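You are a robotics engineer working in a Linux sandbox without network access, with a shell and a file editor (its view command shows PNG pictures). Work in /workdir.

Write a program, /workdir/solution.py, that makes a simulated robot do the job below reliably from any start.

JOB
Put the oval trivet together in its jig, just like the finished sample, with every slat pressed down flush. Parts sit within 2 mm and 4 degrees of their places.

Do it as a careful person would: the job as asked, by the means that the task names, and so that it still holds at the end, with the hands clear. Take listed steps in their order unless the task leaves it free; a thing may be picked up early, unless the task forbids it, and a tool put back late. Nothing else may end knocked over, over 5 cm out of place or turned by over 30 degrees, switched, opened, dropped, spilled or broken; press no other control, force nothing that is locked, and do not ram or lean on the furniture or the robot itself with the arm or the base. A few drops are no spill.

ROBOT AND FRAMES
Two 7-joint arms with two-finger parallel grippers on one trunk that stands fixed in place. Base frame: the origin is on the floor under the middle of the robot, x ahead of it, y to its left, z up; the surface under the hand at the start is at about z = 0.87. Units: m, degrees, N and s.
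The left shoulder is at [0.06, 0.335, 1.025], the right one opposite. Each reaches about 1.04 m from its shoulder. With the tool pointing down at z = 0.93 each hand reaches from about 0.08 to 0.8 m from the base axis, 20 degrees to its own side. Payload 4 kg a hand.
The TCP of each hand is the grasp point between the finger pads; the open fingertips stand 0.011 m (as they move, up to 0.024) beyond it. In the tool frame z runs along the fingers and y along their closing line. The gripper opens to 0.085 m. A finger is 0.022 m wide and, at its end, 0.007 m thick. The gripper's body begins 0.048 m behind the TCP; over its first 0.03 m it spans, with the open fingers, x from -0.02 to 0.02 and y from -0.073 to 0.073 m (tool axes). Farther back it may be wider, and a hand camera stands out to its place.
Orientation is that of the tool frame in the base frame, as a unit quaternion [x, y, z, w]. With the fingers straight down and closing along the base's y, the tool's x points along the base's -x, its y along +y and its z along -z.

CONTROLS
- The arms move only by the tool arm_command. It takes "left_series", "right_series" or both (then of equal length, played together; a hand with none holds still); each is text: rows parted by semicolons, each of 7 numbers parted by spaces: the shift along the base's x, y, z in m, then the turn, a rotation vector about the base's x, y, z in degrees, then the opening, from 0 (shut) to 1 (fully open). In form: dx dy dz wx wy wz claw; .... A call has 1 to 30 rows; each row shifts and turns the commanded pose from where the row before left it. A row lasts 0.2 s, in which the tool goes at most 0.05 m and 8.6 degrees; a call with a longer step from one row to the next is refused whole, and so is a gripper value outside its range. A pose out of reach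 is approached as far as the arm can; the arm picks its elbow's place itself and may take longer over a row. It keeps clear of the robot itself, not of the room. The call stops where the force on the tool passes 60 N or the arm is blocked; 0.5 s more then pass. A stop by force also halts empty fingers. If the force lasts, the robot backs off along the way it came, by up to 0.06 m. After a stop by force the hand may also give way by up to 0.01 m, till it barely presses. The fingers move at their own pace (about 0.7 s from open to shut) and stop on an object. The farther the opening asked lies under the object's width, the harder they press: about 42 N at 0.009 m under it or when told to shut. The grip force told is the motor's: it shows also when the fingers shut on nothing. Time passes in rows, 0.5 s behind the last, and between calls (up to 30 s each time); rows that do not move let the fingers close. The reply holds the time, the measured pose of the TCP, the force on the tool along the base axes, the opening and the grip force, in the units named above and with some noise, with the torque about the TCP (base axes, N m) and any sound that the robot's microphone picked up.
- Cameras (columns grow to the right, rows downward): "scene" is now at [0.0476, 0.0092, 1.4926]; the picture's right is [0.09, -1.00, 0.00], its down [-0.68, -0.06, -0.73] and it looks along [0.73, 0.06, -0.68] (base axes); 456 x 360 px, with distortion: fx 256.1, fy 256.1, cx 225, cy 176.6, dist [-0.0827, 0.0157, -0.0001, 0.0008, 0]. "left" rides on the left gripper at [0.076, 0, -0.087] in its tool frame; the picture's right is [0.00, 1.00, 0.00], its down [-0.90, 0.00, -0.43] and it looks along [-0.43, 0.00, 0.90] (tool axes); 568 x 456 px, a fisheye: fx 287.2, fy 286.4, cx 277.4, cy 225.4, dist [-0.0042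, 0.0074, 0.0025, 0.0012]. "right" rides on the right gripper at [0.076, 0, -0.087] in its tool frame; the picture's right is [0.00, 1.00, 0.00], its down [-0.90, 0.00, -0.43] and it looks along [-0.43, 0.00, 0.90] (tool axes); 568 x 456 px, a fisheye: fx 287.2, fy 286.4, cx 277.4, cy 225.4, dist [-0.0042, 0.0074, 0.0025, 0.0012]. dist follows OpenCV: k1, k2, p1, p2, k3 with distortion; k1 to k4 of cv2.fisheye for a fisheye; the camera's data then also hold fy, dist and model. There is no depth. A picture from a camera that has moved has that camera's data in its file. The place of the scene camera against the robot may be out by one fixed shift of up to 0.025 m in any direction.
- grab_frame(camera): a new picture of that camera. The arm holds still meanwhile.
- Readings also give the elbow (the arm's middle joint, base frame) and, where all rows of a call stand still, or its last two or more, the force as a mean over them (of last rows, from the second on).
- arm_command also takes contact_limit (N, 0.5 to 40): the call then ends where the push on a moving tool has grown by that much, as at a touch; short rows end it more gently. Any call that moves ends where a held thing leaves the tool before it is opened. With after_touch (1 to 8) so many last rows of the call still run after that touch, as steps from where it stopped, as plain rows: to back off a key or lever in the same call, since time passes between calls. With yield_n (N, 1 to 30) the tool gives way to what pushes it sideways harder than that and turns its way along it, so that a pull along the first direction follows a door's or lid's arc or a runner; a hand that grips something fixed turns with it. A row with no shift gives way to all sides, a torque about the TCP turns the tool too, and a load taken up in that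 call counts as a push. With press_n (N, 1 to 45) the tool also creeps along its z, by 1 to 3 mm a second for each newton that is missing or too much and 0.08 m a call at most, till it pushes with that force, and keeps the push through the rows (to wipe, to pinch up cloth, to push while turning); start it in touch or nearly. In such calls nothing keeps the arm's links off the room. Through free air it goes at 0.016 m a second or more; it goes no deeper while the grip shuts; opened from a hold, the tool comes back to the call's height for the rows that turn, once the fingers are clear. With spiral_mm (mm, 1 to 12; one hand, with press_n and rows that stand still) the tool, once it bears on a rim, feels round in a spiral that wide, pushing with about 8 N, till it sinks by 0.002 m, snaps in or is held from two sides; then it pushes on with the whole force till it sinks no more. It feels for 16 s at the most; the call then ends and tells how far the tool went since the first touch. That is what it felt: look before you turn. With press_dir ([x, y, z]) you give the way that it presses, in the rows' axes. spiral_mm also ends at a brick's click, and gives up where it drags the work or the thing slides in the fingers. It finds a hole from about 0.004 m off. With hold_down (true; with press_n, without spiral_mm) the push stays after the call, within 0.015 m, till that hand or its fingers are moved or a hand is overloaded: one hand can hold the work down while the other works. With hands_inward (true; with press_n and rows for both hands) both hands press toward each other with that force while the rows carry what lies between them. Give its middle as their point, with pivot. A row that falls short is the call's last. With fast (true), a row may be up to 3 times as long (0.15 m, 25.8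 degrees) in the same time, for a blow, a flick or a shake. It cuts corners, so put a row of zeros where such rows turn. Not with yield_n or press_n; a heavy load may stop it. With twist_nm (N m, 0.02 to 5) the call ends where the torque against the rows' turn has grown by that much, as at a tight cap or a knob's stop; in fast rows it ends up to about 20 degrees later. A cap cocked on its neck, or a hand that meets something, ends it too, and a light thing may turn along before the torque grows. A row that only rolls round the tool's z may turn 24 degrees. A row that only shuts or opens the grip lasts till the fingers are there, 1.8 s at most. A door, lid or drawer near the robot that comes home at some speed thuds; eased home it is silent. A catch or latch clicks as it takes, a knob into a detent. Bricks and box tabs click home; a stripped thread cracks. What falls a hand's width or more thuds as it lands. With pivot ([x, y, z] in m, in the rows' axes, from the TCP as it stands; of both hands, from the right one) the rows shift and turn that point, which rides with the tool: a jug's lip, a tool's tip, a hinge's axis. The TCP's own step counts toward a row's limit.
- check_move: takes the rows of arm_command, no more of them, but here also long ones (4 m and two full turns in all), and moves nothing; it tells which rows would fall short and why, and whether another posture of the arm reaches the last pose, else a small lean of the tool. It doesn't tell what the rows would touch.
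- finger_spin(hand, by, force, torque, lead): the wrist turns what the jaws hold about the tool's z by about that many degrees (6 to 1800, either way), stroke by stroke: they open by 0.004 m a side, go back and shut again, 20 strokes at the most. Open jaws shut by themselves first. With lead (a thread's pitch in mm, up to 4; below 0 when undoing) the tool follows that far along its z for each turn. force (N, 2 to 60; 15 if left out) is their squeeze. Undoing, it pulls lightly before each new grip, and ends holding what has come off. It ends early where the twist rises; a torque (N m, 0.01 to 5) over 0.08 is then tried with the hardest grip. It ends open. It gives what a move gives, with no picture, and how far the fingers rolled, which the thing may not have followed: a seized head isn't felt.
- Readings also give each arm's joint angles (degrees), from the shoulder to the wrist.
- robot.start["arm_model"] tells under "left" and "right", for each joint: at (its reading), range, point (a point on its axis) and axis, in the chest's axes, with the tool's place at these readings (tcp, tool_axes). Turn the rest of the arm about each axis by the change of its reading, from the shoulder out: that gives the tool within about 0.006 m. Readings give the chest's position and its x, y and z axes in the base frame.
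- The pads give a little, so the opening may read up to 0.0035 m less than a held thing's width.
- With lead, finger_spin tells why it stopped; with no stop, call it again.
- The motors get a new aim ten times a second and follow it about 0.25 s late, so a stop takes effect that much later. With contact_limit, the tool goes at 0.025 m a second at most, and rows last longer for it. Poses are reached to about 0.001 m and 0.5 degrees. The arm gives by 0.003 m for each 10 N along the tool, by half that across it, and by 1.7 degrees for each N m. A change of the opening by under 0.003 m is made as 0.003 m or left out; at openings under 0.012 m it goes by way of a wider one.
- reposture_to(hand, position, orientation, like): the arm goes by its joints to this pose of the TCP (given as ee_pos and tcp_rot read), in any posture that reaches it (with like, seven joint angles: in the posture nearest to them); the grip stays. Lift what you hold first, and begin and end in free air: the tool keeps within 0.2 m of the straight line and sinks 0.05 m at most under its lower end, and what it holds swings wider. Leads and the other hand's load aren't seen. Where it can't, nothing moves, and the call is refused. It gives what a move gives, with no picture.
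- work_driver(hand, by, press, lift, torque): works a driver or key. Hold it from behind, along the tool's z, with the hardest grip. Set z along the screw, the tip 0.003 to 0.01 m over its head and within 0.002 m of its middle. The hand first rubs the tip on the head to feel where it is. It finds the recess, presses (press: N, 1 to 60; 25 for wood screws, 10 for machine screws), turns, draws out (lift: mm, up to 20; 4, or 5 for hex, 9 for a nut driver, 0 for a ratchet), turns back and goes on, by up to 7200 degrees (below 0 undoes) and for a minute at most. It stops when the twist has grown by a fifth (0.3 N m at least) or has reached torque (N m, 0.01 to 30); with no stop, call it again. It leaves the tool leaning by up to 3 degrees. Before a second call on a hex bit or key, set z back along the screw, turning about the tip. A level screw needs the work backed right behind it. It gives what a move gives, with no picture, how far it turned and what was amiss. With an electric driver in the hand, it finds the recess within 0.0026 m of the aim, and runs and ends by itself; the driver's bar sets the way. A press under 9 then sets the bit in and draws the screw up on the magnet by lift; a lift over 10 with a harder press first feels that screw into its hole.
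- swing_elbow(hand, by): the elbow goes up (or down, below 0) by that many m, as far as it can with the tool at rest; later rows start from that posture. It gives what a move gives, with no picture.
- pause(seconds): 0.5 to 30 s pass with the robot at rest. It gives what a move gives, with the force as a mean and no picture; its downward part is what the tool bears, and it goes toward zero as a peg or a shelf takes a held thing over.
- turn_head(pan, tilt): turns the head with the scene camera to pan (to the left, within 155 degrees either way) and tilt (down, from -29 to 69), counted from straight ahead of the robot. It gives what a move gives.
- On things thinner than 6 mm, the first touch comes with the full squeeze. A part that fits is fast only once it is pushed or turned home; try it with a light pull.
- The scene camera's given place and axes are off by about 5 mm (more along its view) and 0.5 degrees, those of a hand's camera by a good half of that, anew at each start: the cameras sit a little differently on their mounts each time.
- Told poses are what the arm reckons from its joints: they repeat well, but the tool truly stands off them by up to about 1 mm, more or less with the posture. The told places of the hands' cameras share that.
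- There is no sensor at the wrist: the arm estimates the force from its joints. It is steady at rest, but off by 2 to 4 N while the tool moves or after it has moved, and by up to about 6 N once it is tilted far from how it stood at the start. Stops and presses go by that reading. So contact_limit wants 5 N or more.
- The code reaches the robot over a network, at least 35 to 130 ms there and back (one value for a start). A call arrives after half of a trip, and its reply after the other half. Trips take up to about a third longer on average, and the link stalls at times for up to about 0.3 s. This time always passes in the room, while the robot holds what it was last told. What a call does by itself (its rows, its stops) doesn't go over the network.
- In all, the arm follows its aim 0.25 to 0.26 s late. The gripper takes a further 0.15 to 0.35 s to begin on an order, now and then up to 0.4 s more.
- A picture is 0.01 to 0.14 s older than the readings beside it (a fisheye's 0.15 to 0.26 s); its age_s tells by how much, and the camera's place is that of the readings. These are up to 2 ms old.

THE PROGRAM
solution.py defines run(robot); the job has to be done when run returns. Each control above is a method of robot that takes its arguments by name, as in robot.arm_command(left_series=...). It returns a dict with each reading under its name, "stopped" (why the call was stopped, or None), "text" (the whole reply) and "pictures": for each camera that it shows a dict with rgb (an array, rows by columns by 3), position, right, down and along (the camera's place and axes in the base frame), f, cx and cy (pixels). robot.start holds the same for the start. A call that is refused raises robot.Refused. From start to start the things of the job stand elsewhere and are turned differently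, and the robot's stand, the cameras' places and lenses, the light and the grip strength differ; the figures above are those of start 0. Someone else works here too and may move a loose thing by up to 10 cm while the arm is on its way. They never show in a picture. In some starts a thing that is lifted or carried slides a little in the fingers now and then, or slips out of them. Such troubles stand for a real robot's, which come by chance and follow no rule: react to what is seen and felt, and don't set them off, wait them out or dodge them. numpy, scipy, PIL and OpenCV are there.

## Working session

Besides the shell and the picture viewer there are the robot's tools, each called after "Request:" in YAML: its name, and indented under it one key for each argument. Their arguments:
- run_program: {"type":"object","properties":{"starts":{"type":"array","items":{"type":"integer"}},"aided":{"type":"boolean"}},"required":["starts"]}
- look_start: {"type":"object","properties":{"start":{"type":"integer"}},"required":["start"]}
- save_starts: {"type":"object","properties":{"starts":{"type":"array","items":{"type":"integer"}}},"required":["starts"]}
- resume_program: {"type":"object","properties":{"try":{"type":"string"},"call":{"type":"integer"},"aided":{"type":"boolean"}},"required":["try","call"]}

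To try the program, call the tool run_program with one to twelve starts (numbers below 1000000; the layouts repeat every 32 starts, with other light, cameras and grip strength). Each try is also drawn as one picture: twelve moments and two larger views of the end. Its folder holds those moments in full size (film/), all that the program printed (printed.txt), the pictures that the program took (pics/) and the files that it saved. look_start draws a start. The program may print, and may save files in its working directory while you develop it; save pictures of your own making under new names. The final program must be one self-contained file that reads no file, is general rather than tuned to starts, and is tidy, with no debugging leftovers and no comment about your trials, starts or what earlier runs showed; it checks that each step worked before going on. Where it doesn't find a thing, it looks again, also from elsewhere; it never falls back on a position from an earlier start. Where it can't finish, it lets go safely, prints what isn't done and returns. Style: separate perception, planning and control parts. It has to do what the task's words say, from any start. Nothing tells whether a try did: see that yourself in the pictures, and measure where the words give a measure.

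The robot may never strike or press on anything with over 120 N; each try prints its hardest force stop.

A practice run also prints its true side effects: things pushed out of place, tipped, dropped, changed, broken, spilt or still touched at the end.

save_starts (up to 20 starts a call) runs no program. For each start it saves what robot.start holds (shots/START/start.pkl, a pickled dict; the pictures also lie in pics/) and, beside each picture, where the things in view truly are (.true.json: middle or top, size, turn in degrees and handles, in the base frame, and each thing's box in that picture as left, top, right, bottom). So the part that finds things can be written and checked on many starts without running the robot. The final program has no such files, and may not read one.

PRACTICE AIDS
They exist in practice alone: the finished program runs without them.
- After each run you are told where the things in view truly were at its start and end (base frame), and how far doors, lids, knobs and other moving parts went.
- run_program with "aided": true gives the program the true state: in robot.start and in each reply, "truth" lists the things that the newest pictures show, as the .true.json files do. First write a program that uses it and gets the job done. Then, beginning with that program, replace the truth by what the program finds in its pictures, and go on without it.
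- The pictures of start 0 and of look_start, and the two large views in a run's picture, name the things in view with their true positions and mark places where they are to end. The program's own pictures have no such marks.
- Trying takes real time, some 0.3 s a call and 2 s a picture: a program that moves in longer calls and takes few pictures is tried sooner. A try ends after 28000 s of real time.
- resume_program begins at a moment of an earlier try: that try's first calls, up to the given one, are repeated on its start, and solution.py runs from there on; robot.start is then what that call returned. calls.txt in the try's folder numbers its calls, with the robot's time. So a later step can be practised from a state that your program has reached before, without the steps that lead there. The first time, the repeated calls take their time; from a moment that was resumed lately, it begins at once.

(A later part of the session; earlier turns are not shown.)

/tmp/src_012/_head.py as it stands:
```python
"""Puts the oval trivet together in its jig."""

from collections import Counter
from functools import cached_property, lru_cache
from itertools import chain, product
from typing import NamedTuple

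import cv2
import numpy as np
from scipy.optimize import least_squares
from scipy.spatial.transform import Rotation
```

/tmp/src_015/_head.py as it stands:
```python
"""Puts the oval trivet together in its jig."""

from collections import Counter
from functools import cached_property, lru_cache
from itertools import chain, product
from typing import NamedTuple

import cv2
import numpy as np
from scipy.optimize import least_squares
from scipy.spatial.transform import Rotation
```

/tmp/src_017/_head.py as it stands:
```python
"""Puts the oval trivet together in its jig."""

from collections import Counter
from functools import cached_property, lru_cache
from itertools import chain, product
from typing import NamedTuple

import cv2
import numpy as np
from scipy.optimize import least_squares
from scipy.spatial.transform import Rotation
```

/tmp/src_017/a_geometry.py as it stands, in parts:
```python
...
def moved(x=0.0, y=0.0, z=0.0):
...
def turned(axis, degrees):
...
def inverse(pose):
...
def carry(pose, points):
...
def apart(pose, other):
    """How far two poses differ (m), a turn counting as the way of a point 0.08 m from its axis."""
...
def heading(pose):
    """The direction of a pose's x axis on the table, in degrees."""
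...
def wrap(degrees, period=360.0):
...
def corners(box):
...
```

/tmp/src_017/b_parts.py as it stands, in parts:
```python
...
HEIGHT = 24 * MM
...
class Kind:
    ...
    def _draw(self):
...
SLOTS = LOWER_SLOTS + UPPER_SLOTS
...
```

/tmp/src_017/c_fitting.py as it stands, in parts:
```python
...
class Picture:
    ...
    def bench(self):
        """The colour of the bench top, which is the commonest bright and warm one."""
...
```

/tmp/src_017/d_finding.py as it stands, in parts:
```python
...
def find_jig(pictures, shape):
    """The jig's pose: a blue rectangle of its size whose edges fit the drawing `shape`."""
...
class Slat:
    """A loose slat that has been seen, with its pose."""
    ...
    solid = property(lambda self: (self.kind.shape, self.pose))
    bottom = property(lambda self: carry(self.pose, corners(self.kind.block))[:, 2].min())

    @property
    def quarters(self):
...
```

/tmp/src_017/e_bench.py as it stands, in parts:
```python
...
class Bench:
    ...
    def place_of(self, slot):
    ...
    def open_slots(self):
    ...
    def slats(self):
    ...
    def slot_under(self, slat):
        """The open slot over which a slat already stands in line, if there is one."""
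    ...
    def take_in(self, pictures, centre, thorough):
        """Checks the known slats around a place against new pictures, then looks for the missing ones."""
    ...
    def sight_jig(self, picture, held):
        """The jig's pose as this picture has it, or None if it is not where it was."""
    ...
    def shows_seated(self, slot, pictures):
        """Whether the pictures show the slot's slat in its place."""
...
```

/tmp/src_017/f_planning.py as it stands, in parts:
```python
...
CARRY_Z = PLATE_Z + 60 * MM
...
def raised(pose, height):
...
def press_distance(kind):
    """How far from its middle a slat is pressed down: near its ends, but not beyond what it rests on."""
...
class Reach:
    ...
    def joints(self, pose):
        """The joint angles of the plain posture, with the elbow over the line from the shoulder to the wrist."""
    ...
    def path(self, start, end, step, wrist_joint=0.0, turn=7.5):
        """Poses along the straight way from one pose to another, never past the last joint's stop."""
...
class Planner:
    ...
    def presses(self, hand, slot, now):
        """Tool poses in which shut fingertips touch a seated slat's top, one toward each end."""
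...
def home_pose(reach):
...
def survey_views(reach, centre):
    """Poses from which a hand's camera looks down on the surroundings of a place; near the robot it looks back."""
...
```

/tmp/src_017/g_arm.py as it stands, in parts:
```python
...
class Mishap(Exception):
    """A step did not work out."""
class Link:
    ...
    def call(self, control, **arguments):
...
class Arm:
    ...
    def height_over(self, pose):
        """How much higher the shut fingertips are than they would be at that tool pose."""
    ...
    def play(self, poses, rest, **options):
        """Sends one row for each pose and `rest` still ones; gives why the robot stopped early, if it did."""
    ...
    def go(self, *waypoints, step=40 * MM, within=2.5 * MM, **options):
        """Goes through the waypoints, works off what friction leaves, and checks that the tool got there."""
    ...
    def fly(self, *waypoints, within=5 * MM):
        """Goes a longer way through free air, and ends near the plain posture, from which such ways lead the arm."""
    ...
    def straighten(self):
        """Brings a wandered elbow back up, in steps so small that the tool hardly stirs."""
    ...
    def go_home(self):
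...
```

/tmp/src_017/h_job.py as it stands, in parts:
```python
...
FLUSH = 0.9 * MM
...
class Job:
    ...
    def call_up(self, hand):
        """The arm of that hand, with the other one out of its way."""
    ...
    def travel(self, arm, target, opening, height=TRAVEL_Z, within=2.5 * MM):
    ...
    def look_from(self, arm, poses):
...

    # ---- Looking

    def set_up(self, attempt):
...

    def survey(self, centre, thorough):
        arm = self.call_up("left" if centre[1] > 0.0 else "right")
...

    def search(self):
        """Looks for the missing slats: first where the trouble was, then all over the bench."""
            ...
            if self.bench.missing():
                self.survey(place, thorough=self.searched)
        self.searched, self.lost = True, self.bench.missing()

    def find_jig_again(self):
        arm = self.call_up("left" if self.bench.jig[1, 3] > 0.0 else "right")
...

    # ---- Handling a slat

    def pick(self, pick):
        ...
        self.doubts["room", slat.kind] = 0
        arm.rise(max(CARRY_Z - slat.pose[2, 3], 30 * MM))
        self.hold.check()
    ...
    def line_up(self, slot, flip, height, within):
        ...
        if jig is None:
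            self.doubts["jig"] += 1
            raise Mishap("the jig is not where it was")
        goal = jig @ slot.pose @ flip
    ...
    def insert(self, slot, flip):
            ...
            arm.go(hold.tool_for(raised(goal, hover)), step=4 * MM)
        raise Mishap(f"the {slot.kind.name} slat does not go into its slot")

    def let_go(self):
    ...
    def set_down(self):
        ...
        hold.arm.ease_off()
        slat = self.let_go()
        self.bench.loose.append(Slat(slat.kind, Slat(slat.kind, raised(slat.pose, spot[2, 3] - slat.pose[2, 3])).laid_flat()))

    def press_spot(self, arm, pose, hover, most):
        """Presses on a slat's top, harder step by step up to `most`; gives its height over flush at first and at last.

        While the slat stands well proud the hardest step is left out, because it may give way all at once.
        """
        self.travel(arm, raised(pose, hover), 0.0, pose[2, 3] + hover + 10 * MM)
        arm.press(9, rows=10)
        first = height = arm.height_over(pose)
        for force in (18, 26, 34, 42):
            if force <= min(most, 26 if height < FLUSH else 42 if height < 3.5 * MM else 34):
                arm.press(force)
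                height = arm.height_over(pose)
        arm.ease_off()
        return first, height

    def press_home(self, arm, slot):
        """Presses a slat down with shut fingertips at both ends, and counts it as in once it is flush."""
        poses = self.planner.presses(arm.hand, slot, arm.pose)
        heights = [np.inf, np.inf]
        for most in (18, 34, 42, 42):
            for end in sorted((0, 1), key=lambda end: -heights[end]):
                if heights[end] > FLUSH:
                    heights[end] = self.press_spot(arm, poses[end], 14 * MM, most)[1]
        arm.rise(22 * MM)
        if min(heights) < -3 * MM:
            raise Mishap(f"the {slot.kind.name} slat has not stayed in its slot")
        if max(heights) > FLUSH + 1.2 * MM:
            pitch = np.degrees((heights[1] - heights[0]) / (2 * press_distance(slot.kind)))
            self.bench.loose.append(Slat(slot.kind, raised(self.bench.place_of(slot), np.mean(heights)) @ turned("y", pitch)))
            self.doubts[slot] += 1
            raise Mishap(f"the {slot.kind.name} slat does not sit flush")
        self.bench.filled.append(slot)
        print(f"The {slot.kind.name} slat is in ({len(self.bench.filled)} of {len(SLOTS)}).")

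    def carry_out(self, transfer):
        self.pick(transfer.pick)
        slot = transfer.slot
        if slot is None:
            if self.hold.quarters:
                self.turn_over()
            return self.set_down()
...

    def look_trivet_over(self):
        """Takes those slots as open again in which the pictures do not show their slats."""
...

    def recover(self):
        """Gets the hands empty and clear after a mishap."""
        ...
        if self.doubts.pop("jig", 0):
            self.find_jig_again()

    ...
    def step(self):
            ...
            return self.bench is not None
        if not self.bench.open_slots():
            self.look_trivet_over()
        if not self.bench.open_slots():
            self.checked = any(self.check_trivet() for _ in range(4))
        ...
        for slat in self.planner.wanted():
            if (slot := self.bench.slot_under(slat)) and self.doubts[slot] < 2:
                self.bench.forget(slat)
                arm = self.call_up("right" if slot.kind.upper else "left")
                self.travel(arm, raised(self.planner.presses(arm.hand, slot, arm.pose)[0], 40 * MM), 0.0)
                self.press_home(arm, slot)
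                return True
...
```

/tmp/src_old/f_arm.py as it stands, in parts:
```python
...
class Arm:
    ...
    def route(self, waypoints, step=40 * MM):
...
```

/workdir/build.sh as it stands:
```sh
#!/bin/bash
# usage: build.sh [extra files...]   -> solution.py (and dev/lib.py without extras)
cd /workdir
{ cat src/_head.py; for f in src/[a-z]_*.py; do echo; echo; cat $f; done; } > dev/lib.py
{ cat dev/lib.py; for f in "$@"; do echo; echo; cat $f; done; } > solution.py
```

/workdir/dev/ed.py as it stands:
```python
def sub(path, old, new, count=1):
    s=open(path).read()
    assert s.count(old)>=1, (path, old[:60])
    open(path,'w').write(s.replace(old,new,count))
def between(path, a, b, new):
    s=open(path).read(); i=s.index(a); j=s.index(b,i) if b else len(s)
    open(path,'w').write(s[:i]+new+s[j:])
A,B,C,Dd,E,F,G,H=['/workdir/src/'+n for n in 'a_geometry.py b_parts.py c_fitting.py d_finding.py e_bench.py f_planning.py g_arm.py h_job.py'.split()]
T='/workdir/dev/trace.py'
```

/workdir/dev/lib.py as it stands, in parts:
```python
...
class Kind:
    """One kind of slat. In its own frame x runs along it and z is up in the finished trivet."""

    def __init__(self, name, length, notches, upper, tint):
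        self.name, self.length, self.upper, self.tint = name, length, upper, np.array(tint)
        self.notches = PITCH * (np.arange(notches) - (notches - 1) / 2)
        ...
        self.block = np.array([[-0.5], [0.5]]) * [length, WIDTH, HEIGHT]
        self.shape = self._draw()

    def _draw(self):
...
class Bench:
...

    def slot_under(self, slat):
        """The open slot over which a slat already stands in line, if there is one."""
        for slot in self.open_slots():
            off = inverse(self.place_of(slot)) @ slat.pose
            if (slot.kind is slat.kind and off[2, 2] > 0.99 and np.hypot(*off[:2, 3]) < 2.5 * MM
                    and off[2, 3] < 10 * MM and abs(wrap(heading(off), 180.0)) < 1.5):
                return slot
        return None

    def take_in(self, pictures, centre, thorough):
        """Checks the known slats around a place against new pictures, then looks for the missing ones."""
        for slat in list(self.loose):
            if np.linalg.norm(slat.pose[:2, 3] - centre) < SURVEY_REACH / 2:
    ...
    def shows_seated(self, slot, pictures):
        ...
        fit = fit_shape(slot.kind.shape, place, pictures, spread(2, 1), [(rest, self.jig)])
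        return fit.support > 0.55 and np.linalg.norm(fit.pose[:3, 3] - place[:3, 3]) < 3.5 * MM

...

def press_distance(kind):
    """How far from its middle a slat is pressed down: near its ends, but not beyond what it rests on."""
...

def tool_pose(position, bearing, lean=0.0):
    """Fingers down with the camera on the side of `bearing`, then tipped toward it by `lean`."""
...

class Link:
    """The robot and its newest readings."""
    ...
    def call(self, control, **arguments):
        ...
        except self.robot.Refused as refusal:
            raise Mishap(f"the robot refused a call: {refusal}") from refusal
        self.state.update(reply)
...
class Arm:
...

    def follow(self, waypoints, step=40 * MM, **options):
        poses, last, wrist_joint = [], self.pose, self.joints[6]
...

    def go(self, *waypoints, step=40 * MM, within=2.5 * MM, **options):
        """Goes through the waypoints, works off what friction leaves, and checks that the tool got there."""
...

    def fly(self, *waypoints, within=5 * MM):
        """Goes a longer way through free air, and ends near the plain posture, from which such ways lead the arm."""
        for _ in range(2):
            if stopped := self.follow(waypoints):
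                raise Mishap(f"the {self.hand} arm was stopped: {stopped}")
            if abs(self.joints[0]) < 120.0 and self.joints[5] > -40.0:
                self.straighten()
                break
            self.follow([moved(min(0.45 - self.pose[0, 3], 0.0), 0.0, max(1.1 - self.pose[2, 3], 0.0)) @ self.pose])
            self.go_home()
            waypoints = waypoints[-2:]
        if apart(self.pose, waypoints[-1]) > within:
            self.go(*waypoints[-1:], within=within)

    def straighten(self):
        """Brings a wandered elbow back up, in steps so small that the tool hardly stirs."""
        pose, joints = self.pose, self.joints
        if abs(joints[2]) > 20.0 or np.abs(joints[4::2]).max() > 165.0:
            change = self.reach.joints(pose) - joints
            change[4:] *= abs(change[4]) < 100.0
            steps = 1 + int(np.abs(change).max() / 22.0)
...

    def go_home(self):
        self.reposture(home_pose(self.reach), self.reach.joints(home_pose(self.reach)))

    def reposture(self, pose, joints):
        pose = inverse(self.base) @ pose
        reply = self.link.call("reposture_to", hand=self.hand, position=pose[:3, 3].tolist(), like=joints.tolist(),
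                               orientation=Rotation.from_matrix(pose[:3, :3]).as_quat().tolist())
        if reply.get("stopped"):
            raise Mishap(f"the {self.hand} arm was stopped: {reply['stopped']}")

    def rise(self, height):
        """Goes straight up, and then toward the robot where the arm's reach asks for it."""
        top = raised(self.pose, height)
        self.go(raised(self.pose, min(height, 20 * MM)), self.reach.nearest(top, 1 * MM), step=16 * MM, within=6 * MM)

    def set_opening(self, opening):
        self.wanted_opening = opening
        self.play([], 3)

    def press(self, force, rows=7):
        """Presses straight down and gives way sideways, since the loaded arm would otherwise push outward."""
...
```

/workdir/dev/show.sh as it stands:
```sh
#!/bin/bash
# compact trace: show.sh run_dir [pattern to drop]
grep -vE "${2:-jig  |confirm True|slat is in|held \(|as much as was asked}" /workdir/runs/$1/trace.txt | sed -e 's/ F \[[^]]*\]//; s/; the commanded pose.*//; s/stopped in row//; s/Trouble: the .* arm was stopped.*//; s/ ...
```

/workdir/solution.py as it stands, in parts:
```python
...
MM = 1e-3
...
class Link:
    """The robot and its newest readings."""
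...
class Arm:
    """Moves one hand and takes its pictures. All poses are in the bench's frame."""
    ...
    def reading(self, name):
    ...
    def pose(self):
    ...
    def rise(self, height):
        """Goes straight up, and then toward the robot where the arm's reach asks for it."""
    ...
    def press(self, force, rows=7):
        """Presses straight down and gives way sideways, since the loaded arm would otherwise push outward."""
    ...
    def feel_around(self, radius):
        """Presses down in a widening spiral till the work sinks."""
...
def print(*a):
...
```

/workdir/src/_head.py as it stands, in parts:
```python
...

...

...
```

```bash
cd /workdir; dev/show.sh 017_start2 | cut -c1-900 | head -24
```

```text
 p 9: -21.9; p 18: -21.9; p 9: -23.5; p 18: -23.5; touch [np.float64(0.5), np.float64(2.2)] jig [660.7 99.7 890.0 0.0 0.0 -0.1] [0.9 -1.5 -3.0 -0.0 -0.4 0.1] [3.1 1.2 -2.3 0.1 0.1 0.2]; survey [661.3 429.7] False gone [] new ['long maple [739.0 406.0 891.0] h89 q0', 'short maple [687.0 406.0 891.0] h89 q0', 'purpleheart [582.0 407.0 891.0] h90 q0', 'lon; survey [660.1 -230.3] False gone [] new ['long walnut [666.0 -80.0 891.0] h-0 q0', 'padauk [666.0 -205.0 891.0] h-0 q0', 'cherry [794.0 -143.0 891.0] h84 q0', 'cherry [6;
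91 == short maple left t 17 l 25 r 0 op 26 c 0.9 from [687.2 406.3 891.0] to 0; lined [-0.5 0.2 -0.3 -0.0 -0.3 -0.2]; lined [0.7 0.4 -0.4 0.0 -0.2 -0.2]; p 12: [0.1 0.1 0.7 0.2 -0.2]; p 24: [0.0 0.3 -0.8 -0.5 0.1]; p 9: -0.2; p 18: -0.3; p 9: -0.3; p 18: -0.4;
129 == long maple left t 17 l 25 r 0 op 26 c 0.9 from [739.3 405.9 891.1] to 1; lined [0.0 0.5 0.3 -0.1 -0.4 0.4]; lined [0.3 0.1 -0.2 0.1 0.0 -0.1]; p 12: [0.3 -0.4 5.7 -0.1 -0.0]; p 24: [0.2 -0.6 -0.4 -0.6 0.5]; p 9: -0.3; p 18: -0.4; p 9: -0.4; p 18: -0.4;
168 == purpleheart left t 17 l 15 r 0 op 26 c 0.7 from [582.4 407.4 891.1] to 2; lined [-0.6 -0.1 0.1 -0.1 0.1 -0.1]; lined [0.6 0.1 -0.2 -0.1 0.0 -0.1]; p 12: [0.0 0.3 2.1 0.2 -0.0]; p 24: [-0.1 0.3 -0.5 0.0 0.1]; p 9: -0.4; p 18: -0.5; p 9: -0.1; p 18: -0.2;
201 == long maple left t 17 l 25 r 0 op 26 c 0.2 from [634.8 406.9 891.1] to 3; lined [0.4 -0.4 -0.3 0.1 -0.2 -0.1]; lined [0.4 -0.1 0.0 0.1 -0.1 -0.1]; p 12: [-0.5 -0.2 5.6 0.7 0.4]; p 24: [-0.1 -0.1 3.1 0.3 0.3]; p 9: 6.2; p 18: 6.1; p 9: 0.9; p 18: 0.9; p 9: 6.1; p 18: 6.0; p 26: 5.9; p 34: 6.0; p 9: 6.1; p 18: 6.0; p 26: 5.9; p 34: 5.6; p 9: 6.0; p 18: 5.8; p 26: 5.8; p 34: 5.8; >> Trouble: the long maple slat does not sit flush.; p 9: 6.2; p 18: 6.0; p 9: 1.1; p 18: 1.0; p 9: 5.7; p 18: 5.4; p 26: -0.5; p 9: -0.3; p 18: -0.3; p 26: -0.4;
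279 == short maple left t 17 l 25 r 0 op 26 c 0.2 from [530.1 408.0 891.0] to 4; lined [0.7 -0.1 0.2 0.3 -0.2 0.0]; lined [-0.4 -0.3 -0.4 -0.3 0.1 -0.5]; p 12: [0.4 0.2 0.9 0.2 0.2]; p 24: [0.1 -0.0 -1.7 -0.7 0.0]; p 9: -0.1; p 18: -0.2; p 9: -0.0; p 18: -0.1;
313 == padauk right t 17 l 35 r 0 op 26 c 0.4 from [665.8 -205.2 890.6] to 5; lined [0.6 0.1 -0.6 0.1 -0.0 -0.4]; lined [-0.1 0.4 -0.1 0.0 0.1 0.2]; p 12: [2.0 0.4 12.7 0.1 -0.0]; p 24: [1.3 0.3 9.4 -1.5 0.1]; p S2: [0.5 0.2 2.1 0.0 -0.3]; p 12: [0.5 0.4 1.4 -0.8 -0.3]; p 24: [0.3 0.2 0.3 -2.2 -0.2]; p 9: 1.0; p 18: -0.3; p 9: 0.1; p 18: -0.0;
352 == long walnut left t 17 l 35 r 0 op 26 c 0.3 from [666.0 -79.6 891.0] to 6; lined [0.0 0.1 0.7 0.0 -0.0 0.1]; lined [0.0 0.1 -0.0 0.1 0.0 -0.3]; p 12: [0.9 -0.3 4.3 -0.5 0.2]; p 24: [0.7 -0.7 2.9 -2.3 0.4]; p 9: 1.0; p 18: 0.9; p 9: 0.3; p 18: 0.2; p 9: -0.3; p 18: -0.3; p 26: -0.4;
391 == long walnut right t 17 l 35 r 0 op 26 c 0.6 from [665.6 -289.7 891.0] to 7; lined [0.5 -0.3 0.3 0.3 0.1 -0.2]; lined [0.3 -0.1 -0.8 0.3 -0.0 -0.2]; p 12: [0.7 0.7 8.9 0.1 0.1]; p 24: [0.4 0.5 0.8 -1.0 -0.1]; p 9: 0.7; p 18: -0.2; p 9: 0.4; p 18: 0.2;
428 == cherry right t 17 l 35 r 0 op 26 c 0.3 from [666.1 -163.1 890.5] to 8; lined [0.2 -0.3 0.1 -0.2 0.1 -0.1]; lined [0.1 -0.1 0.4 -0.2 0.1 -0.0]; p 12: [1.2 -0.2 13.2 -0.7 -0.1]; p 24: [1.4 -0.1 8.0 -1.6 -0.1]; p S2: [0.7 -0.2 0.4 -2.0 -0.4]; p 12: [0.7 -0.1 -0.2 -2.7 -0.5]; p 24: [0.8 -0.1 -1.0 -3.6 -0.4]; p 9: 0.3; p 18: -0.6; p 9: -0.0; p 18: -0.1;
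464 == cherry right t 17 l 35 r -6 op 26 c 1.4 from [793.9 -142.8 891.0] to 9; lined [0.5 0.4 0.5 0.2 0.0 -0.1]; lined [0.3 -0.2 0.0 -0.2 -0.1 0.1]; p 12: [1.2 0.2 7.4 -0.5 0.1]; p 24: [2.1 0.5 4.4 -1.7 0.1]; p S2: [1.5 0.3 2.9 -0.6 -0.5]; p 12: [1.6 0.5 2.8 -1.1 -0.9]; p 24: [1.7 0.4 2.5 -1.5 -1.0]; p 9: 0.8; p 18: 0.7; p 9: 10.8; p 18: 0.4;
508 == short walnut left t 17 l 35 r 0 op 26 c 0.3 from [665.9 -121.5 891.0] to 10; lined [-0.2 -0.4 -0.7 0.0 0.2 0.2]; lined [-0.5 -0.1 -0.2 -0.0 -0.4 0.3]; p 12: [1.1 -0.7 16.9 -0.7 -0.3]; p 24: [0.8 -0.8 10.4 -0.6 -0.4]; p S2: [-0.0 -0.7 9.2 -1.6 -0.3]; p 12: [-0.1 -0.8 8.8 -2.3 -0.2]; p 24: [-0.3 -0.8 8.5 -2.8 -0.2]; p S2: [-0.4 -0.6 8.7 -1.7 -0.7]; p 12: [-0.3 -0.7 8.4 -2.1 -0.3]; p 24: [-0.0 -0.7 1.9 -2.5 -0.2]; p 9: 1.9; p 18: 1.2; p 9: 0.3; p 18: 0.0; p 9: -0.2; p 18: -0.3; p 26: -0.4;
557 == short walnut right t 17 l 35 r 0 op 26 c 1.0 from [665.9 -247.6 891.0] to 11; lined [-0.0 0.3 0.6 -0.0 -0.2 0.2]; lined [0.1 -0.0 -0.2 0.0 0.3 -0.1]; p 12: [0.9 0.1 16.3 -0.3 -0.2]; p 24: [1.4 0.2 0.7 -2.3 0.2]; p 9: 1.5; p 18: 0.9; p 9: 0.7; p 18: 0.7; seated 0 True (0.77 0.55 611) [0.4 1.0 0.9]; seated 1 True (0.82 0.61 993) [0.2 1.1 1.0]; seated 2 True (0.86 0.74 1057) [1.2 0.4 2.0]; seated 3 True (0.79 0.58 684) [0.6 0.8 1.6]; seated 4 True (0.69 0.54 485) [0.8 1.1 2.1]; seated 5 True (0.84 0.94 687) [0.4 -0.2 1.3]; seated 6 True (0.80 0.88 606) [0.6 -0.5 1.4]; seated 7 True (0.76 0.86 646) [0.4 -0.0 1.2]; seated 8 True (0.83 0.83 623) [0.3 -0.1 1.9]; seated 9 True (0.80 0.85 489) [0.5 -0.2 1.3]; seated 10 True (0.80 0.83 494) [0.4 -0.8 2.3]; seated 11 True (0.81 0.86 488) [0.6 0.0 0.8];
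601 == check; p 9: -0.3; p 18: -0.4; p 26: -0.4; p 9: -0.3; p 18: -0.5; p 26: -0.5; p 9: -0.0; p 18: -0.1; p 26: -0.1; p 9: -0.3; p 18: -0.4; p 26: -0.5; p 9: -0.5; p 18: -0.6; p 26: -0.5; p 9: 0.0; p 18: -0.1; p 26: -0.1; p 9: -0.0; p 18: -0.1; p 26: -0.2; p 9: -0.5; p 18: -0.6; p 26: -0.7; p 9: -0.5; p 18: -0.6; p 26: -0.6; p 9: 0.1; p 18: 0.1; p 26: -0.0; p 9: 0.2; p 18: 0.1; p 26: 0.1; p 9: -0.3; p 18: -0.3; p 26: -0.5; p 9: 0.0; p 18: -0.0; p 26: -0.2; p 9: 0.3; p 18: 0.1; p 26: 0.1; checked True; >> The trivet is together.;
```

```bash
cd /workdir; awk '$1>=214 && $1<=277' runs/017_start2/trace.txt | cut -c1-120 | grep -E "press|Trouble"
```

```text
216 382s    press 12: [-0.5 -0.2  5.6  0.7  0.4] F [ 0.2  1.0 10.8]
217 384s    press 24: [-0.1 -0.1  3.1  0.3  0.3] F [-2.0  1.4 23.7]
223 395s    press 9: 6.2 F [-1.4  2.6  9.6]
224 397s    press 18: 6.1 F [-1.9  3.6 18.4]
228 404s    press 9: 0.9 F [ 0.7  0.9 10.0]
229 406s    press 18: 0.9 F [-1.4  0.6 17.2]
233 413s    press 9: 6.1 F [-1.9  1.0  9.0]
234 415s    press 18: 6.0 F [-2.1  0.7 17.4]
235 417s    press 26: 5.9 F [-2.5  1.5 26.5]
236 419s    press 34: 6.0 F [-2.0  0.8 33.2]
241 426s    press 9: 6.1 F [-1.0  1.4  8.6]
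242 428s    press 18: 6.0 F [-1.9  2.4 18.4]
243 430s    press 26: 5.9 F [-1.6  1.8 26.0]
244 432s    press 34: 5.6 F [-1.7  1.5 34.0]
249 440s    press 9: 6.0 F [-0.6  1.6  9.0]
250 442s    press 18: 5.8 F [-1.0  1.1 18.7]
251 444s    press 26: 5.8 F [-0.7  0.5 26.4]
252 446s    press 34: 5.8 F [-0.8  0.3 34.3]
255 450s >> Trouble: the long maple slat does not sit flush.
259 456s    press 9: 6.2 F [-0.6  2.0  8.3]
260 458s    press 18: 6.0 F [-0.9  2.6 18.1]
264 465s    press 9: 1.1 F [-2.3  1.6  9.9]
265 467s    press 18: 1.0 F [-3.3  2.2 18.4]
269 474s    press 9: 5.7 F [1.2 2.8 8.9]
270 476s    press 18: 5.4 F [-0.8  3.6 18.1]
271 478s    press 26: -0.5 F [-1.1  2.9 25.2]
275 486s    press 9: -0.3 F [-1.7  1.1  9.8]
276 487s    press 18: -0.3 F [-2.3  1.5 18.2]
277 489s    press 26: -0.4 F [-2.0  0.9 24.9]
```

```bash
cd /workdir; cp solution.py /tmp/sol_017.py; cat > /tmp/x.py <<'E'
def run(robot):
    link=Link(robot); arm=Arm(link,'left'); arm.wanted_opening=0.0
    p0=arm.pose
    def say(t): print(t,((arm.pose[:3,3]-p0[:3,3])*1000).round(1),arm.reading('ft_force'),link.state.get('stopped'))
    say('start'); arm.ease_off(); say('eased')
    arm.press(9); say('9')
    for r in (2,3):
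        arm.feel_around(r); say('spiral')
        arm.press(18); say('18')
        arm.press(26); say('26')
        arm.ease_off()
    arm.rise(30*MM)
E
./build.sh /tmp/x.py
```

```text
(no output)
```

Request:
resume_program:
  try: "017_start2"
  call: 236
  aided: true

```text
start 2: the program ran to its end; ended at 468 s after 11 calls; force stops 0; side effects: none; picture: runs/018_start2/film.png
truly, at the start (base frame, m): short maple trivet slat middle [0.529, 0.407, 0.891], turned -90.0 degrees; purpleheart trivet slat middle [0.581, 0.407, 0.891], turned -90.0 degrees; long maple trivet slat middle [0.633, 0.406, 0.891], turned -90.0 degrees; short maple trivet slat middle [0.685, 0.406, 0.891], turned -90.0 degrees; long maple trivet slat middle [0.737, 0.405, 0.891], turned -90.0 degrees; long walnut trivet slat middle [0.665, -0.079, 0.891], turned 0.0 degrees; short walnut trivet slat middle [0.665, -0.121, 0.891], turned 0.0 degrees; cherry trivet slat middle [0.665, -0.163, 0.891], turned 0.0 degrees; padauk trivet slat middle [0.665, -0.205, 0.891], turned 0.0 degrees; short walnut trivet slat middle [0.665, -0.247, 0.891], turned 0.0 degrees; long walnut trivet slat middle [0.665, -0.289, 0.891], turned 0.0 degrees; cherry trivet slat middle [0.793, -0.142, 0.891], turned -96.0 degrees; first trivet parts board middle [0.633, 0.406, 0.877], turned -90.0 degrees; trivet jig middle [0.66, 0.1, 0.884], turned -90.0 degrees; wooden mallet middle [0.698, -0.41, 0.89], turned -88.0 degrees
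truly, at the end (base frame, m): short maple trivet slat middle [0.529, 0.407, 0.891], turned -90.0 degrees; purpleheart trivet slat middle [0.66, 0.1, 0.902], turned -90.0 degrees; long maple trivet slat middle [0.626, 0.1, 0.902], turned -90.0 degrees; short maple trivet slat middle [0.728, 0.1, 0.902], turned 90.0 degrees; long maple trivet slat middle [0.694, 0.1, 0.902], turned 90.0 degrees; long walnut trivet slat middle [0.665, -0.079, 0.891], turned 0.0 degrees; short walnut trivet slat middle [0.665, -0.121, 0.891], turned 0.0 degrees; cherry trivet slat middle [0.665, -0.163, 0.891], turned 0.0 degrees; padauk trivet slat middle [0.665, -0.205, 0.891], turned 0.0 degrees; short walnut trivet slat middle [0.665, -0.247, 0.891], turned 0.0 degrees; long walnut trivet slat middle [0.665, -0.289, 0.891], turned 0.0 degrees; cherry trivet slat middle [0.793, -0.142, 0.891], turned -96.0 degrees; trivet jig middle [0.66, 0.1, 0.884], turned -90.0 degrees; second trivet parts board middle [0.665, -0.205, 0.877], turned -90.0 degrees; finished sample middle [0.91, 0.139, 0.99], turned -95.0 degrees; wooden mallet middle [0.698, -0.41, 0.89], turned -88.0 degrees
start [0. 0. 0.] [-2.0, 0.8, 33.2] None
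eased [ 0.5 -0.1  0.2] [-1.1, 0.8, 7.3] None
9 [ 0.4 -0.1  0.2] [0.4, 0.6, 8.1] None
spiral [-1.7 -0.1  0. ] [4.3, -1.4, 6.8] None
18 [-1.4  0.2 -6.5] [1.1, 1.6, 17.9] None
26 [-1.5  0.3 -6.5] [-1.0, 1.6, 25.8] None
spiral [-1.8  0.5 -6.4] [3.0, -1.7, 7.6] None
18 [-1.8  0.6 -6.5] [0.2, -0.2, 18.1] None
26 [-2.   0.7 -6.5] [-0.2, 0.7, 25.2] None
```

```bash
cd /workdir/dev
python3 - <<'E'
from ed import *
# ---- arm
sub(G,'''class Link:''','''class Refusal(Mishap):
    """The robot would not make a move."""


class Link:''')
sub(G,'''raise Mishap(f"the robot refused a call: {refusal}") from refusal''','''raise Refusal(f"the robot refused a call: {refusal}") from refusal''')
between(G,'    def follow(self','    def go(self','''    def route(self, waypoints, step=40 * MM):
        """The poses of the rows that lead through the waypoints, each with the waypoints that are then ahead."""
        last, wrist_joint = self.pose, self.joints[6]
        for index, waypoint in enumerate(waypoints):
            if apart(last, waypoint) > 1 * MM or index == len(waypoints) - 1:
                yield from ((pose, waypoints[index:]) for pose in self.reach.path(last, waypoint, step, wrist_joint))
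                last, wrist_joint = waypoint, 0.0

    def follow(self, waypoints, step=40 * MM, **options):
        return self.play([pose for pose, _ in self.route(waypoints, step)], 2, **options)

''')
between(G,'    def fly(self','    def straighten(self','''    def fly(self, *waypoints, within=5 * MM):
        """Goes a longer way through free air, in legs, because the arm's posture drifts as the tool tips."""
        ahead, untangled = waypoints, False
        for _ in range(10):
            poses, aheads = zip(*self.route(ahead))
            cut = next((row for row, pose in enumerate(poses[:-3]) if pose[:3, 2] @ poses[0][:3, 2] < 0.8), None)
            ahead = cut and aheads[cut]
            if stopped := self.play(poses[:cut], 2):
                raise Mishap(f"the {self.hand} arm was stopped: {stopped}")
            if (abs(self.joints[0]) > 120.0 or self.joints[5] < -40.0) and not untangled:
                self.follow([moved(min(0.45 - self.pose[0, 3], 0.0), 0.0, max(1.1 - self.pose[2, 3], 0.0)) @ self.pose])
                self.go_home()
                ahead, untangled = waypoints[-2:], True
            self.straighten()
            if not ahead:
                break
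        if apart(self.pose, waypoints[-1]) > within:
            self.go(waypoints[-1], within=within)

''')
between(G,'    def go_home(self','    def rise(self','''    def go_home(self):
        """Brings the arm into the plain posture, high over the front of the bench."""
        home = home_pose(self.reach)
        if not self.reposture(home, self.reach.joints(home)):
            self.follow([home])
            self.reposture(home, self.reach.joints(home))

    def reposture(self, pose, joints):
        """Goes to a pose in the posture nearest to these joint angles; False if the robot finds no way there."""
        pose = inverse(self.base) @ pose
        try:
            reply = self.link.call("reposture_to", hand=self.hand, position=pose[:3, 3].tolist(), like=joints.tolist(),
                                   orientation=Rotation.from_matrix(pose[:3, :3]).as_quat().tolist())
        except Refusal:
            return False
        if reply.get("stopped"):
            raise Mishap(f"the {self.hand} arm was stopped: {reply['stopped']}")
        return True

''')
# ---- slat, bench
sub(Dd,'''    bottom = property(lambda self: carry(self.pose, corners(self.kind.block))[:, 2].min())
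''','''    bottom = property(lambda self: carry(self.pose, corners(self.kind.block))[:, 2].min())
    top = property(lambda self: 2 * self.pose[2, 3] - self.bottom)
''')
between(E,'    def slot_under','    def take_in','''    def slot_under(self, slat):
        """The open slot that a slat has already entered, at one end at least, if there is one."""
        for slot in self.open_slots():
            off = inverse(self.place_of(slot)) @ slat.pose
            lower_end = off[2, 3] - abs(off[2, 0]) * press_distance(slot.kind)
            if (slot.kind is slat.kind and slat.quarters == 0 and abs(off[2, 1]) < 0.14 and lower_end < 10 * MM
                    and abs(off[0, 3]) < 2.5 * MM + 0.4 * abs(off[2, 0]) * HEIGHT and abs(off[1, 3]) < 2.5 * MM
                    and abs(wrap(heading(off), 180.0)) < 1.5):
                return slot
        return None

''')
sub(E,'''        return fit.support > 0.55 and np.linalg.norm(fit.pose[:3, 3] - place[:3, 3]) < 3.5 * MM''',
'''        return fit.support > 0.55 and bool(np.all(np.abs(fit.pose - place)[:3, 3] < np.array([3, 3, 5]) * MM))''')
# press_distance belongs to the parts
between(F,'def press_distance','def tool_pose','')
sub(B,'''        self.shape = self._draw()
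''','''        self.press_distance = self.notches[-1] if upper else self.teeth[-2].mean()
        self.shape = self._draw()
''')
sub(B,'''    """One kind of slat. In its own frame x runs along it and z is up in the finished trivet."""''','''    """One kind of slat. In its own frame x runs along it and z is up in the finished trivet.

    It is pressed down `press_distance` from its middle: near its ends, but not beyond what it rests on.
    """''')
sub(E,'press_distance(slot.kind)','slot.kind.press_distance')
sub(F,'press_distance(slot.kind)','slot.kind.press_distance')
# ---- job
between(H,'    def find_jig_again','    # ---- Handling a slat','''    def look_jig_over(self):
        """Finds the jig again, and takes those slots as open in which the pictures do not show their slats."""
        bench, self.trouble_spot = self.bench, self.bench.jig[:2, 3]
        pictures = self.look_around(self.trouble_spot)
        jig = find_jig(pictures, bench.assembly)
        if jig is not None and apart(jig, bench.jig) > 3 * MM:
            bench.jig = jig
            pictures = self.look_around(jig[:2, 3])
        bench.filled = [slot for slot in bench.filled if bench.shows_seated(slot, pictures)]

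''')
between(H,'    def survey(self','    def search(self','')
sub(H,'''    # ---- Looking
''','''    def look_around(self, centre):
        arm = self.call_up("left" if centre[1] > 0.0 else "right")
        views = survey_views(arm.reach, centre)
        self.travel(arm, views[0], arm.wanted_opening, within=30 * MM)
        return self.look_from(arm, views)

    # ---- Looking
''')
sub(H,'''                self.survey(place, thorough=self.searched)''','''                self.bench.take_in(self.look_around(place), place, thorough=self.searched)''')
sub(H,'''        arm.rise(max(CARRY_Z - slat.pose[2, 3], 30 * MM))''','''        arm.rise(max(CARRY_Z - HEIGHT / 2 - slat.bottom, 30 * MM))''')
between(H,'    def press_spot','    def carry_out','''    def press_spot(self, arm, pose, hover, most):
        """Presses on a slat's top, harder step by step up to `most`; gives its height over flush at first and at last.

        A slat that sticks is wiggled. While it stands well proud the hardest step is left out, because it
        may give way all at once.
        """
        self.travel(arm, raised(pose, hover), 0.0, pose[2, 3] + hover + 10 * MM)
        arm.press(9, rows=7 + int(hover / (4 * MM)))
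        first = height = arm.height_over(pose)
        if height > 2 * MM and most > 18:
            arm.feel_around(2)
        for force in (18, 26, 34, 42):
            if force <= min(most, 26 if height < FLUSH else 42 if height < 3.5 * MM else 34):
                arm.press(force)
                height = arm.height_over(pose)
        arm.ease_off()
        return first, height

    def press_home(self, arm, slot, slat):
        """Presses both ends of a slat down with shut fingertips, and counts it as in once it is flush."""
        place, poses = self.bench.place_of(slot), self.planner.presses(arm.hand, slot, arm.pose)
        hover = max(slat.top - place[2, 3] - HEIGHT / 2 + 4 * MM, 14 * MM)
        high_end_first = (0, 1) if slat.pose[2, 0] * (slat.pose[:3, 0] @ place[:3, 0]) > 0.0 else (1, 0)
        heights = [np.inf, np.inf]
        for most in (18, 34, 42, 42):
            for end in sorted(high_end_first, key=lambda end: -heights[end]):
                if heights[end] > FLUSH:
                    heights[end] = self.press_spot(arm, poses[end], hover, most)[1]
        arm.rise(hover + 8 * MM)
        if min(heights) < -3 * MM:
            self.doubts["jig"] += 1
            raise Mishap(f"the {slot.kind.name} slat has not stayed in its slot")
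        if max(heights) > FLUSH + 1.2 * MM:
            pitch = turned("y", np.degrees((heights[1] - heights[0]) / (2 * slot.kind.press_distance)))
            self.bench.loose.append(Slat(slot.kind, raised(place, np.mean(heights)) @ pitch))
            self.doubts[slot] += 1
            raise Mishap(f"the {slot.kind.name} slat does not sit flush")
        self.bench.filled.append(slot)
        print(f"The {slot.kind.name} slat is in ({len(self.bench.filled)} of {len(SLOTS)}).")

''')
sub(H,'''        self.let_go()
        self.press_home(arm, slot)''','''        self.press_home(arm, slot, self.let_go())''')
sub(H,'''        raise Mishap(f"the {slot.kind.name} slat does not go into its slot")''','''        self.doubts["jig"] += 1
        raise Mishap(f"the {slot.kind.name} slat does not go into its slot")''')
between(H,'    def look_trivet_over','    def recover','')
sub(H,'self.find_jig_again()','self.look_jig_over()')
sub(H,'''        if not self.bench.open_slots():
            self.look_trivet_over()
''','''        if not self.bench.open_slots() and self.doubts["trivet"] < 3:
            self.doubts["trivet"] += 1
            self.look_jig_over()
''')
sub(H,'''self.doubts[slot] < 2:''','''self.doubts[slot] < 3:''')
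sub(H,'''                self.travel(arm, raised(self.planner.presses(arm.hand, slot, arm.pose)[0], 40 * MM), 0.0)
                self.press_home(arm, slot)''','''                self.travel(arm, raised(self.planner.presses(arm.hand, slot, arm.pose)[0], 60 * MM), 0.0)
                self.press_home(arm, slot, slat)''')
E
cd ..; ./build.sh; python3 -c "import solution"; grep -n "doubts = " src/h_job.py; sed -n 110,254p src/d_finding.py
```

```text
375:            self.doubts = Counter(way=self.doubts["way"] + 1)
    def gaps_to(self, other):
        """How far the points of this slat's middle line are from another slat."""
        return distance_to(other.kind.block[None], carry(inverse(other.pose), self.core()))

    def overlaps(self, other):
        return max(np.mean(gaps < 4.5 * MM) for gaps in (self.gaps_to(other), other.gaps_to(self))) > 0.25

    def laid_flat(self):
        """The nearest pose in which it rests level on the table, a board or the jig's plate."""
        half = cross_section(self.quarters)[1] / 2
        height = min(np.array([TABLE_Z, BOARD_Z, PLATE_Z]) + half, key=lambda z: abs(z - self.pose[2, 3]))
        return moved(*self.pose[:2, 3], height) @ turned("z", heading(self.pose)) @ turned("x", 90 * self.quarters)


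def edge_map(ground, pictures, height):
    """For each cell, how clearly and in which direction an edge runs there at that height.

    The direction is held as the cosine and sine of twice its angle, so that maps can be averaged.
    """
    total = np.zeros((*ground.points.shape[:2], 2), np.float32)
    weights = np.full(ground.points.shape[:2], 0.1, np.float32)
    for picture in pictures:
        colours, shown = ground.lay(picture, height)
        rise = picture.pose[2, 3] - height
        weight = shown * (rise ** 2 / (rise ** 2 + ((ground.points - picture.pose[:2, 3]) ** 2).sum(axis=2))) ** 1.5
        logs = np.log(colours + 25.0)
        dx, dy = cv2.Sobel(logs, -1, 1, 0, scale=1 / 8), cv2.Sobel(logs, -1, 0, 1, scale=1 / 8)
        xx, yy, xy = (dx * dx).sum(axis=2), (dy * dy).sum(axis=2), (dx * dy).sum(axis=2)
        power = xx + yy + 1e-9
        ridge = power / cv2.dilate(power, np.ones((3, 3), np.uint8))
        total += (weight * ridge / (power + 0.04 ** 2))[..., None] * np.dstack([yy - xx, -2 * xy])
        weights += weight
    edges = total / weights[..., None]
    return edges - cv2.GaussianBlur(edges, (0, 0), 2.5)


def edges_along(ground, edges, centre, direction, size):
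    """A piece of an edge map: above zero where edges run along its rows, below where they cross them."""
    twice = np.radians(2 * direction)
    return ground.cut(edges, centre, direction, size) @ np.array([np.cos(twice), np.sin(twice)], np.float32)


def find_bars(ground, edges, width, count):
    """Places and directions where two straight edges run side by side, `width` apart."""
    apart, bars = int(round(width / 2 / ground.cell)), []
    for direction in range(0, 180, 2):
        piece = edges_along(ground, edges, ground.centre, direction, edges.shape[:2])
        lines = cv2.blur(piece, (int(0.1 / ground.cell) | 1, 1))
        score = np.minimum(np.roll(lines, apart, axis=0), np.roll(lines, -apart, axis=0))
        peaks = np.argwhere((score > 0.06) & (score == cv2.dilate(score, np.ones((5, 61), np.uint8))))
        bars += [(score[row, column], ground.place(piece, ground.centre, direction, row, column), direction)
                 for row, column in peaks]
    kept = []
    for _, place, direction in sorted(bars, key=lambda bar: -bar[0]):
        offsets = [(turned("z", -way)[:2, :2] @ (place - at), wrap(direction - way, 180.0)) for at, way in kept]
        if not any(abs(x) < 0.07 and abs(y) < 4 * MM + 0.07 * abs(x) and abs(turn) < 7 for (x, y), turn in offsets):
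            kept.append((place, direction))
            if len(kept) == count:
                break
    return kept


@lru_cache(None)
def top_template(kind, quarters, cell):
    """Weights for the edges of a slat's uppermost face, and against edges that run on past its ends."""
    attitude = turned("x", 90 * quarters)
    points, tangents = carry(attitude, kind.shape.points), carry(attitude, kind.shape.tangents)
    level = (points[:, 2] > points[:, 2].max() - 1.1 * CHAMFER) & (np.abs(tangents[:, 2]) < 0.5)
    weights = np.where(np.abs(tangents[level, 0]) > 0.5, 1.0, -1.0)
    side = np.abs(points[:, 1]).max()
    beyond = [(end * (kind.length / 2 + gap * MM), y) for end in (-1, 1) for gap in range(4, 20, 3)
              for y in (-side, side)]
    half = np.array([LONGEST / 2 + 22 * MM, 15 * MM]) // cell
    template = np.zeros((2 * half[::-1] + 1).astype(int), np.float32)
    cells = np.rint(np.vstack([points[level, :2], beyond]) / cell + half).astype(int)
    np.add.at(template, (cells[:, 1], cells[:, 0]), np.r_[weights, np.full(len(beyond), -0.7)])
    return template, len(weights)


def guess_slats(ground, edges, top, wanted):
    """Rough poses for those (kind, quarters) pairs whose top faces, at the height `top`, match the edges."""
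    guesses = []
    for lying in (0, 1):
        pairs = [(kind, quarters) for kind, quarters in wanted if quarters % 2 == lying]
        width, height = cross_section(lying)
        for place, rough in find_bars(ground, edges, width, 30) if pairs else ():
            matches = {}
            for direction in rough + np.array([-2.0, -1.0, 0.0, 1.0, 2.0]):
                piece = edges_along(ground, edges, place, direction, (int(0.56 / ground.cell) | 1, 27))
                for kind, quarters in pairs:
                    template, samples = top_template(kind, quarters, ground.cell)
                    score = cv2.matchTemplate(piece, template, cv2.TM_CCORR)
                    row, column = np.unravel_index(np.argmax(score), score.shape)
                    merit = score[row, column] - 0.08 * samples
                    if merit > getattr(matches.get((kind, quarters)), "merit", 0.0):
                        pose = moved(*ground.place(score, place, direction, row, column), top - height / 2)
                        pose = pose @ turned("z", direction) @ turned("x", 90 * quarters)
                        matches[kind, quarters] = Slat(kind, pose, merit)
            guesses += sorted(matches.values(), key=lambda slat: -slat.merit)[:4]
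    return guesses


def off_colour(slat, pictures):
    """By how many standard deviations the slat's uppermost face differs from its kind of wood."""
    face = np.argmax(np.abs(slat.pose[2, :3]))
    spots = slat.kind.teeth.mean(axis=1)[:, None] * [1.0, 0.0, 0.0]
    spots[:, face] += np.sign(slat.pose[2, face]) * (0.0, WIDTH / 2, HEIGHT / 2)[face]
    logs = []
    for picture in pictures:
        pixels = picture.project(carry(slat.pose, spots))
        logs += list(np.log((picture.colours(pixels[None])[0][picture.shows(pixels)] + 3.0) / picture.bench))
    if not logs:
        return np.inf
    red, green, blue = np.median(logs, axis=0)
    tint = np.array([(red + green + blue) / 3, red - green, blue - green])
    return float(np.linalg.norm((tint - slat.kind.tint) / TINT_SPREAD))


def examine(guess, pictures, solids):
    """The slat fitted to the pictures, or None if they do not bear the guess out."""
    kind = guess.kind
    fit = fit_shape(kind.shape, guess.pose, pictures, spread(4, (4, 3, 3)), solids)
    if fit.support < 0.55 or fit.samples < 120:
        return None
    flat = fit_shape(kind.shape, Slat(kind, fit.pose).laid_flat(), pictures, spread(2, 0.5) * [1, 1, 0.02, 0.05, 0.02, 1],
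                     solids, (3, 2, 2))
    fit = flat if flat.support > fit.support - 0.04 else fit
    slat = Slat(kind, fit.pose)
    colour = off_colour(slat, pictures)
    slat.merit = fit.samples * (fit.support - 0.45 - 0.03 * colour)
    sound = fit.support > 0.6 and fit.detail > 0.55 and fit.support + fit.detail > 1.3 and colour < 4.0
    return slat if sound and slat.bottom > TABLE_Z - 2.5 * MM else None


def find_slats(pictures, centre, reach, tops, wanted, solids, possible):
    """Slats around a place, the clearest first; several may claim one spot.

    `tops` are the heights at which to look for their uppermost faces, `wanted` the (kind, quarters)
    pairs to look for, `solids` what may hide them, and `possible` tells where a slat can be at all.
    """
    ground, found = Ground(centre, reach, 1.5 * MM), []
    for top in tops:
        for guess in guess_slats(ground, edge_map(ground, pictures, top), top, wanted):
            if possible(guess) and off_colour(guess, pictures) < 5.0:
                found.append(examine(guess, pictures, solids))
```

```bash
cd /workdir/dev; python3 - <<'E'
from ed import *
between(H,'    def look_jig_over','    # ---- Handling a slat','''    def look_jig_over(self):
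        """Finds the jig again, and takes those slots as open in which the pictures do not show their slats."""
        bench, self.trouble_spot = self.bench, self.bench.jig[:2, 3]
        pictures = self.look_around(self.trouble_spot)
        if all(bench.sight_jig(picture, []) is None for picture in pictures):
            jig = find_jig(pictures, bench.assembly)
            if jig is None:
                raise Mishap("the jig was not found")
            bench.jig = jig
        bench.filled = [slot for slot in bench.filled if bench.shows_seated(slot, pictures)]

''')
E
cd ..; ./build.sh; sed -n 1,75p src/c_fitting.py; cat runs/017_start6/pics/452_left.json
```

```text
# ======================================================================
# Perception: pictures, and drawings fitted to their edges
# ======================================================================

WIDE_SEARCH = (14, 12, 8, 6, 4, 3, 2, 2)


class Picture:
    """A picture with its lens, the camera's pose and a mask of the pixels that show the room."""

    def __init__(self, data):
        self.image = cv2.GaussianBlur(np.asarray(data["rgb"], np.float32), (0, 0), 0.6)
        self.focal = np.array([data["f"], data.get("fy", data["f"])], float)
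        self.centre = np.array([data["cx"], data["cy"]], float)
        self.dist = np.r_[data.get("dist", []), np.zeros(5)]
        self.fisheye = data.get("model") == "fisheye"
        axes = Rotation.from_matrix(np.column_stack([data["right"], data["down"], data["along"]]))
        self.pose = rigid(axes.as_matrix(), data["position"])
        self.clear = np.zeros(self.image.shape[:2], np.uint8)
        self.clear[4:-4, 4:-4] = 1
        if self.fisheye:
            disc = np.zeros_like(self.clear)
            self.clear &= cv2.circle(disc, tuple(int(v) for v in self.centre), int(0.98 * self.focal[0]), 1, -1)

    @cached_property
    def bench(self):
        """The colour of the bench top, which is the commonest bright and warm one."""
        colours = self.image[::4, ::4].reshape(-1, 3)
        warm = colours[colours[:, 0] > 1.2 * colours[:, 2] + 10.0]
        warm = warm if len(warm) else colours
        return np.median(warm[warm[:, 1] >= np.percentile(warm[:, 1], 40)], axis=0) + 3.0

    def pixels(self, local):
        """Where points given in the camera's frame show."""
        k, flat, depth = self.dist, local[..., :2], local[..., 2:]
        if self.fisheye:
            radius = np.linalg.norm(flat, axis=-1, keepdims=True) + 1e-12
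            angle = np.minimum(np.arctan2(radius, depth), 1.6)
            square = angle ** 2
            bent = flat / radius * angle * (1 + square * (k[0] + square * (k[1] + square * (k[2] + square * k[3]))))
        else:
            flat = np.clip(flat / np.maximum(depth, 1e-3), -1.5, 1.5)
            square = (flat ** 2).sum(axis=-1, keepdims=True)
            bent = (flat * (1 + square * (k[0] + square * (k[1] + square * k[4])) + 2 * flat @ k[[3, 2], None])
                    + square * k[[3, 2]])
        return bent * self.focal + self.centre

    def project(self, points):
        return self.pixels(carry(inverse(self.pose), points))

    def shows(self, pixels):
        column = np.clip(np.rint(pixels[..., 0]).astype(int), 0, self.clear.shape[1] - 1)
        row = np.clip(np.rint(pixels[..., 1]).astype(int), 0, self.clear.shape[0] - 1)
        return self.clear[row, column] > 0

    def colours(self, pixels):
        """The colours at an array of pixels with two leading axes."""
        return cv2.remap(self.image, pixels.astype(np.float32), None, cv2.INTER_LINEAR,
                         borderMode=cv2.BORDER_REPLICATE)

    def mask_gripper(self, mount, opening, margin):
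        covered = np.zeros_like(self.clear)
        for hull in gripper_hulls(opening):
            dense = np.concatenate([hull, ((hull[:, None] + hull) / 2).reshape(-1, 3)])
            outline = cv2.convexHull(np.rint(self.pixels(carry(inverse(mount), dense))).astype(np.int32))
            cv2.fillConvexPoly(covered, outline, 1)
        self.clear[cv2.dilate(covered, np.ones((2 * margin + 1,) * 2, np.uint8)) > 0] = 0


class Outline:
    """Those edge samples of a shape that a picture should show clearly."""

    def __init__(self, shape, pose, picture, others=()):
        self.picture = picture
        to_camera = inverse(picture.pose) @ pose
{"position": [0.6232, 0.1968, 1.1404], "right": [-0.0029, -1.0, 0.0003], "down": [-1.0, 0.0029, 0.0081], "along": [-0.0081, -0.0003, -1.0], "f": 287.2, "cx": 277.4, "cy": 225.4, "fy": 286.4, "dist": [-0.0042, 0.0074, 0.0025, 0.0012], "model": "fisheye", "age_s": 0.229}
```

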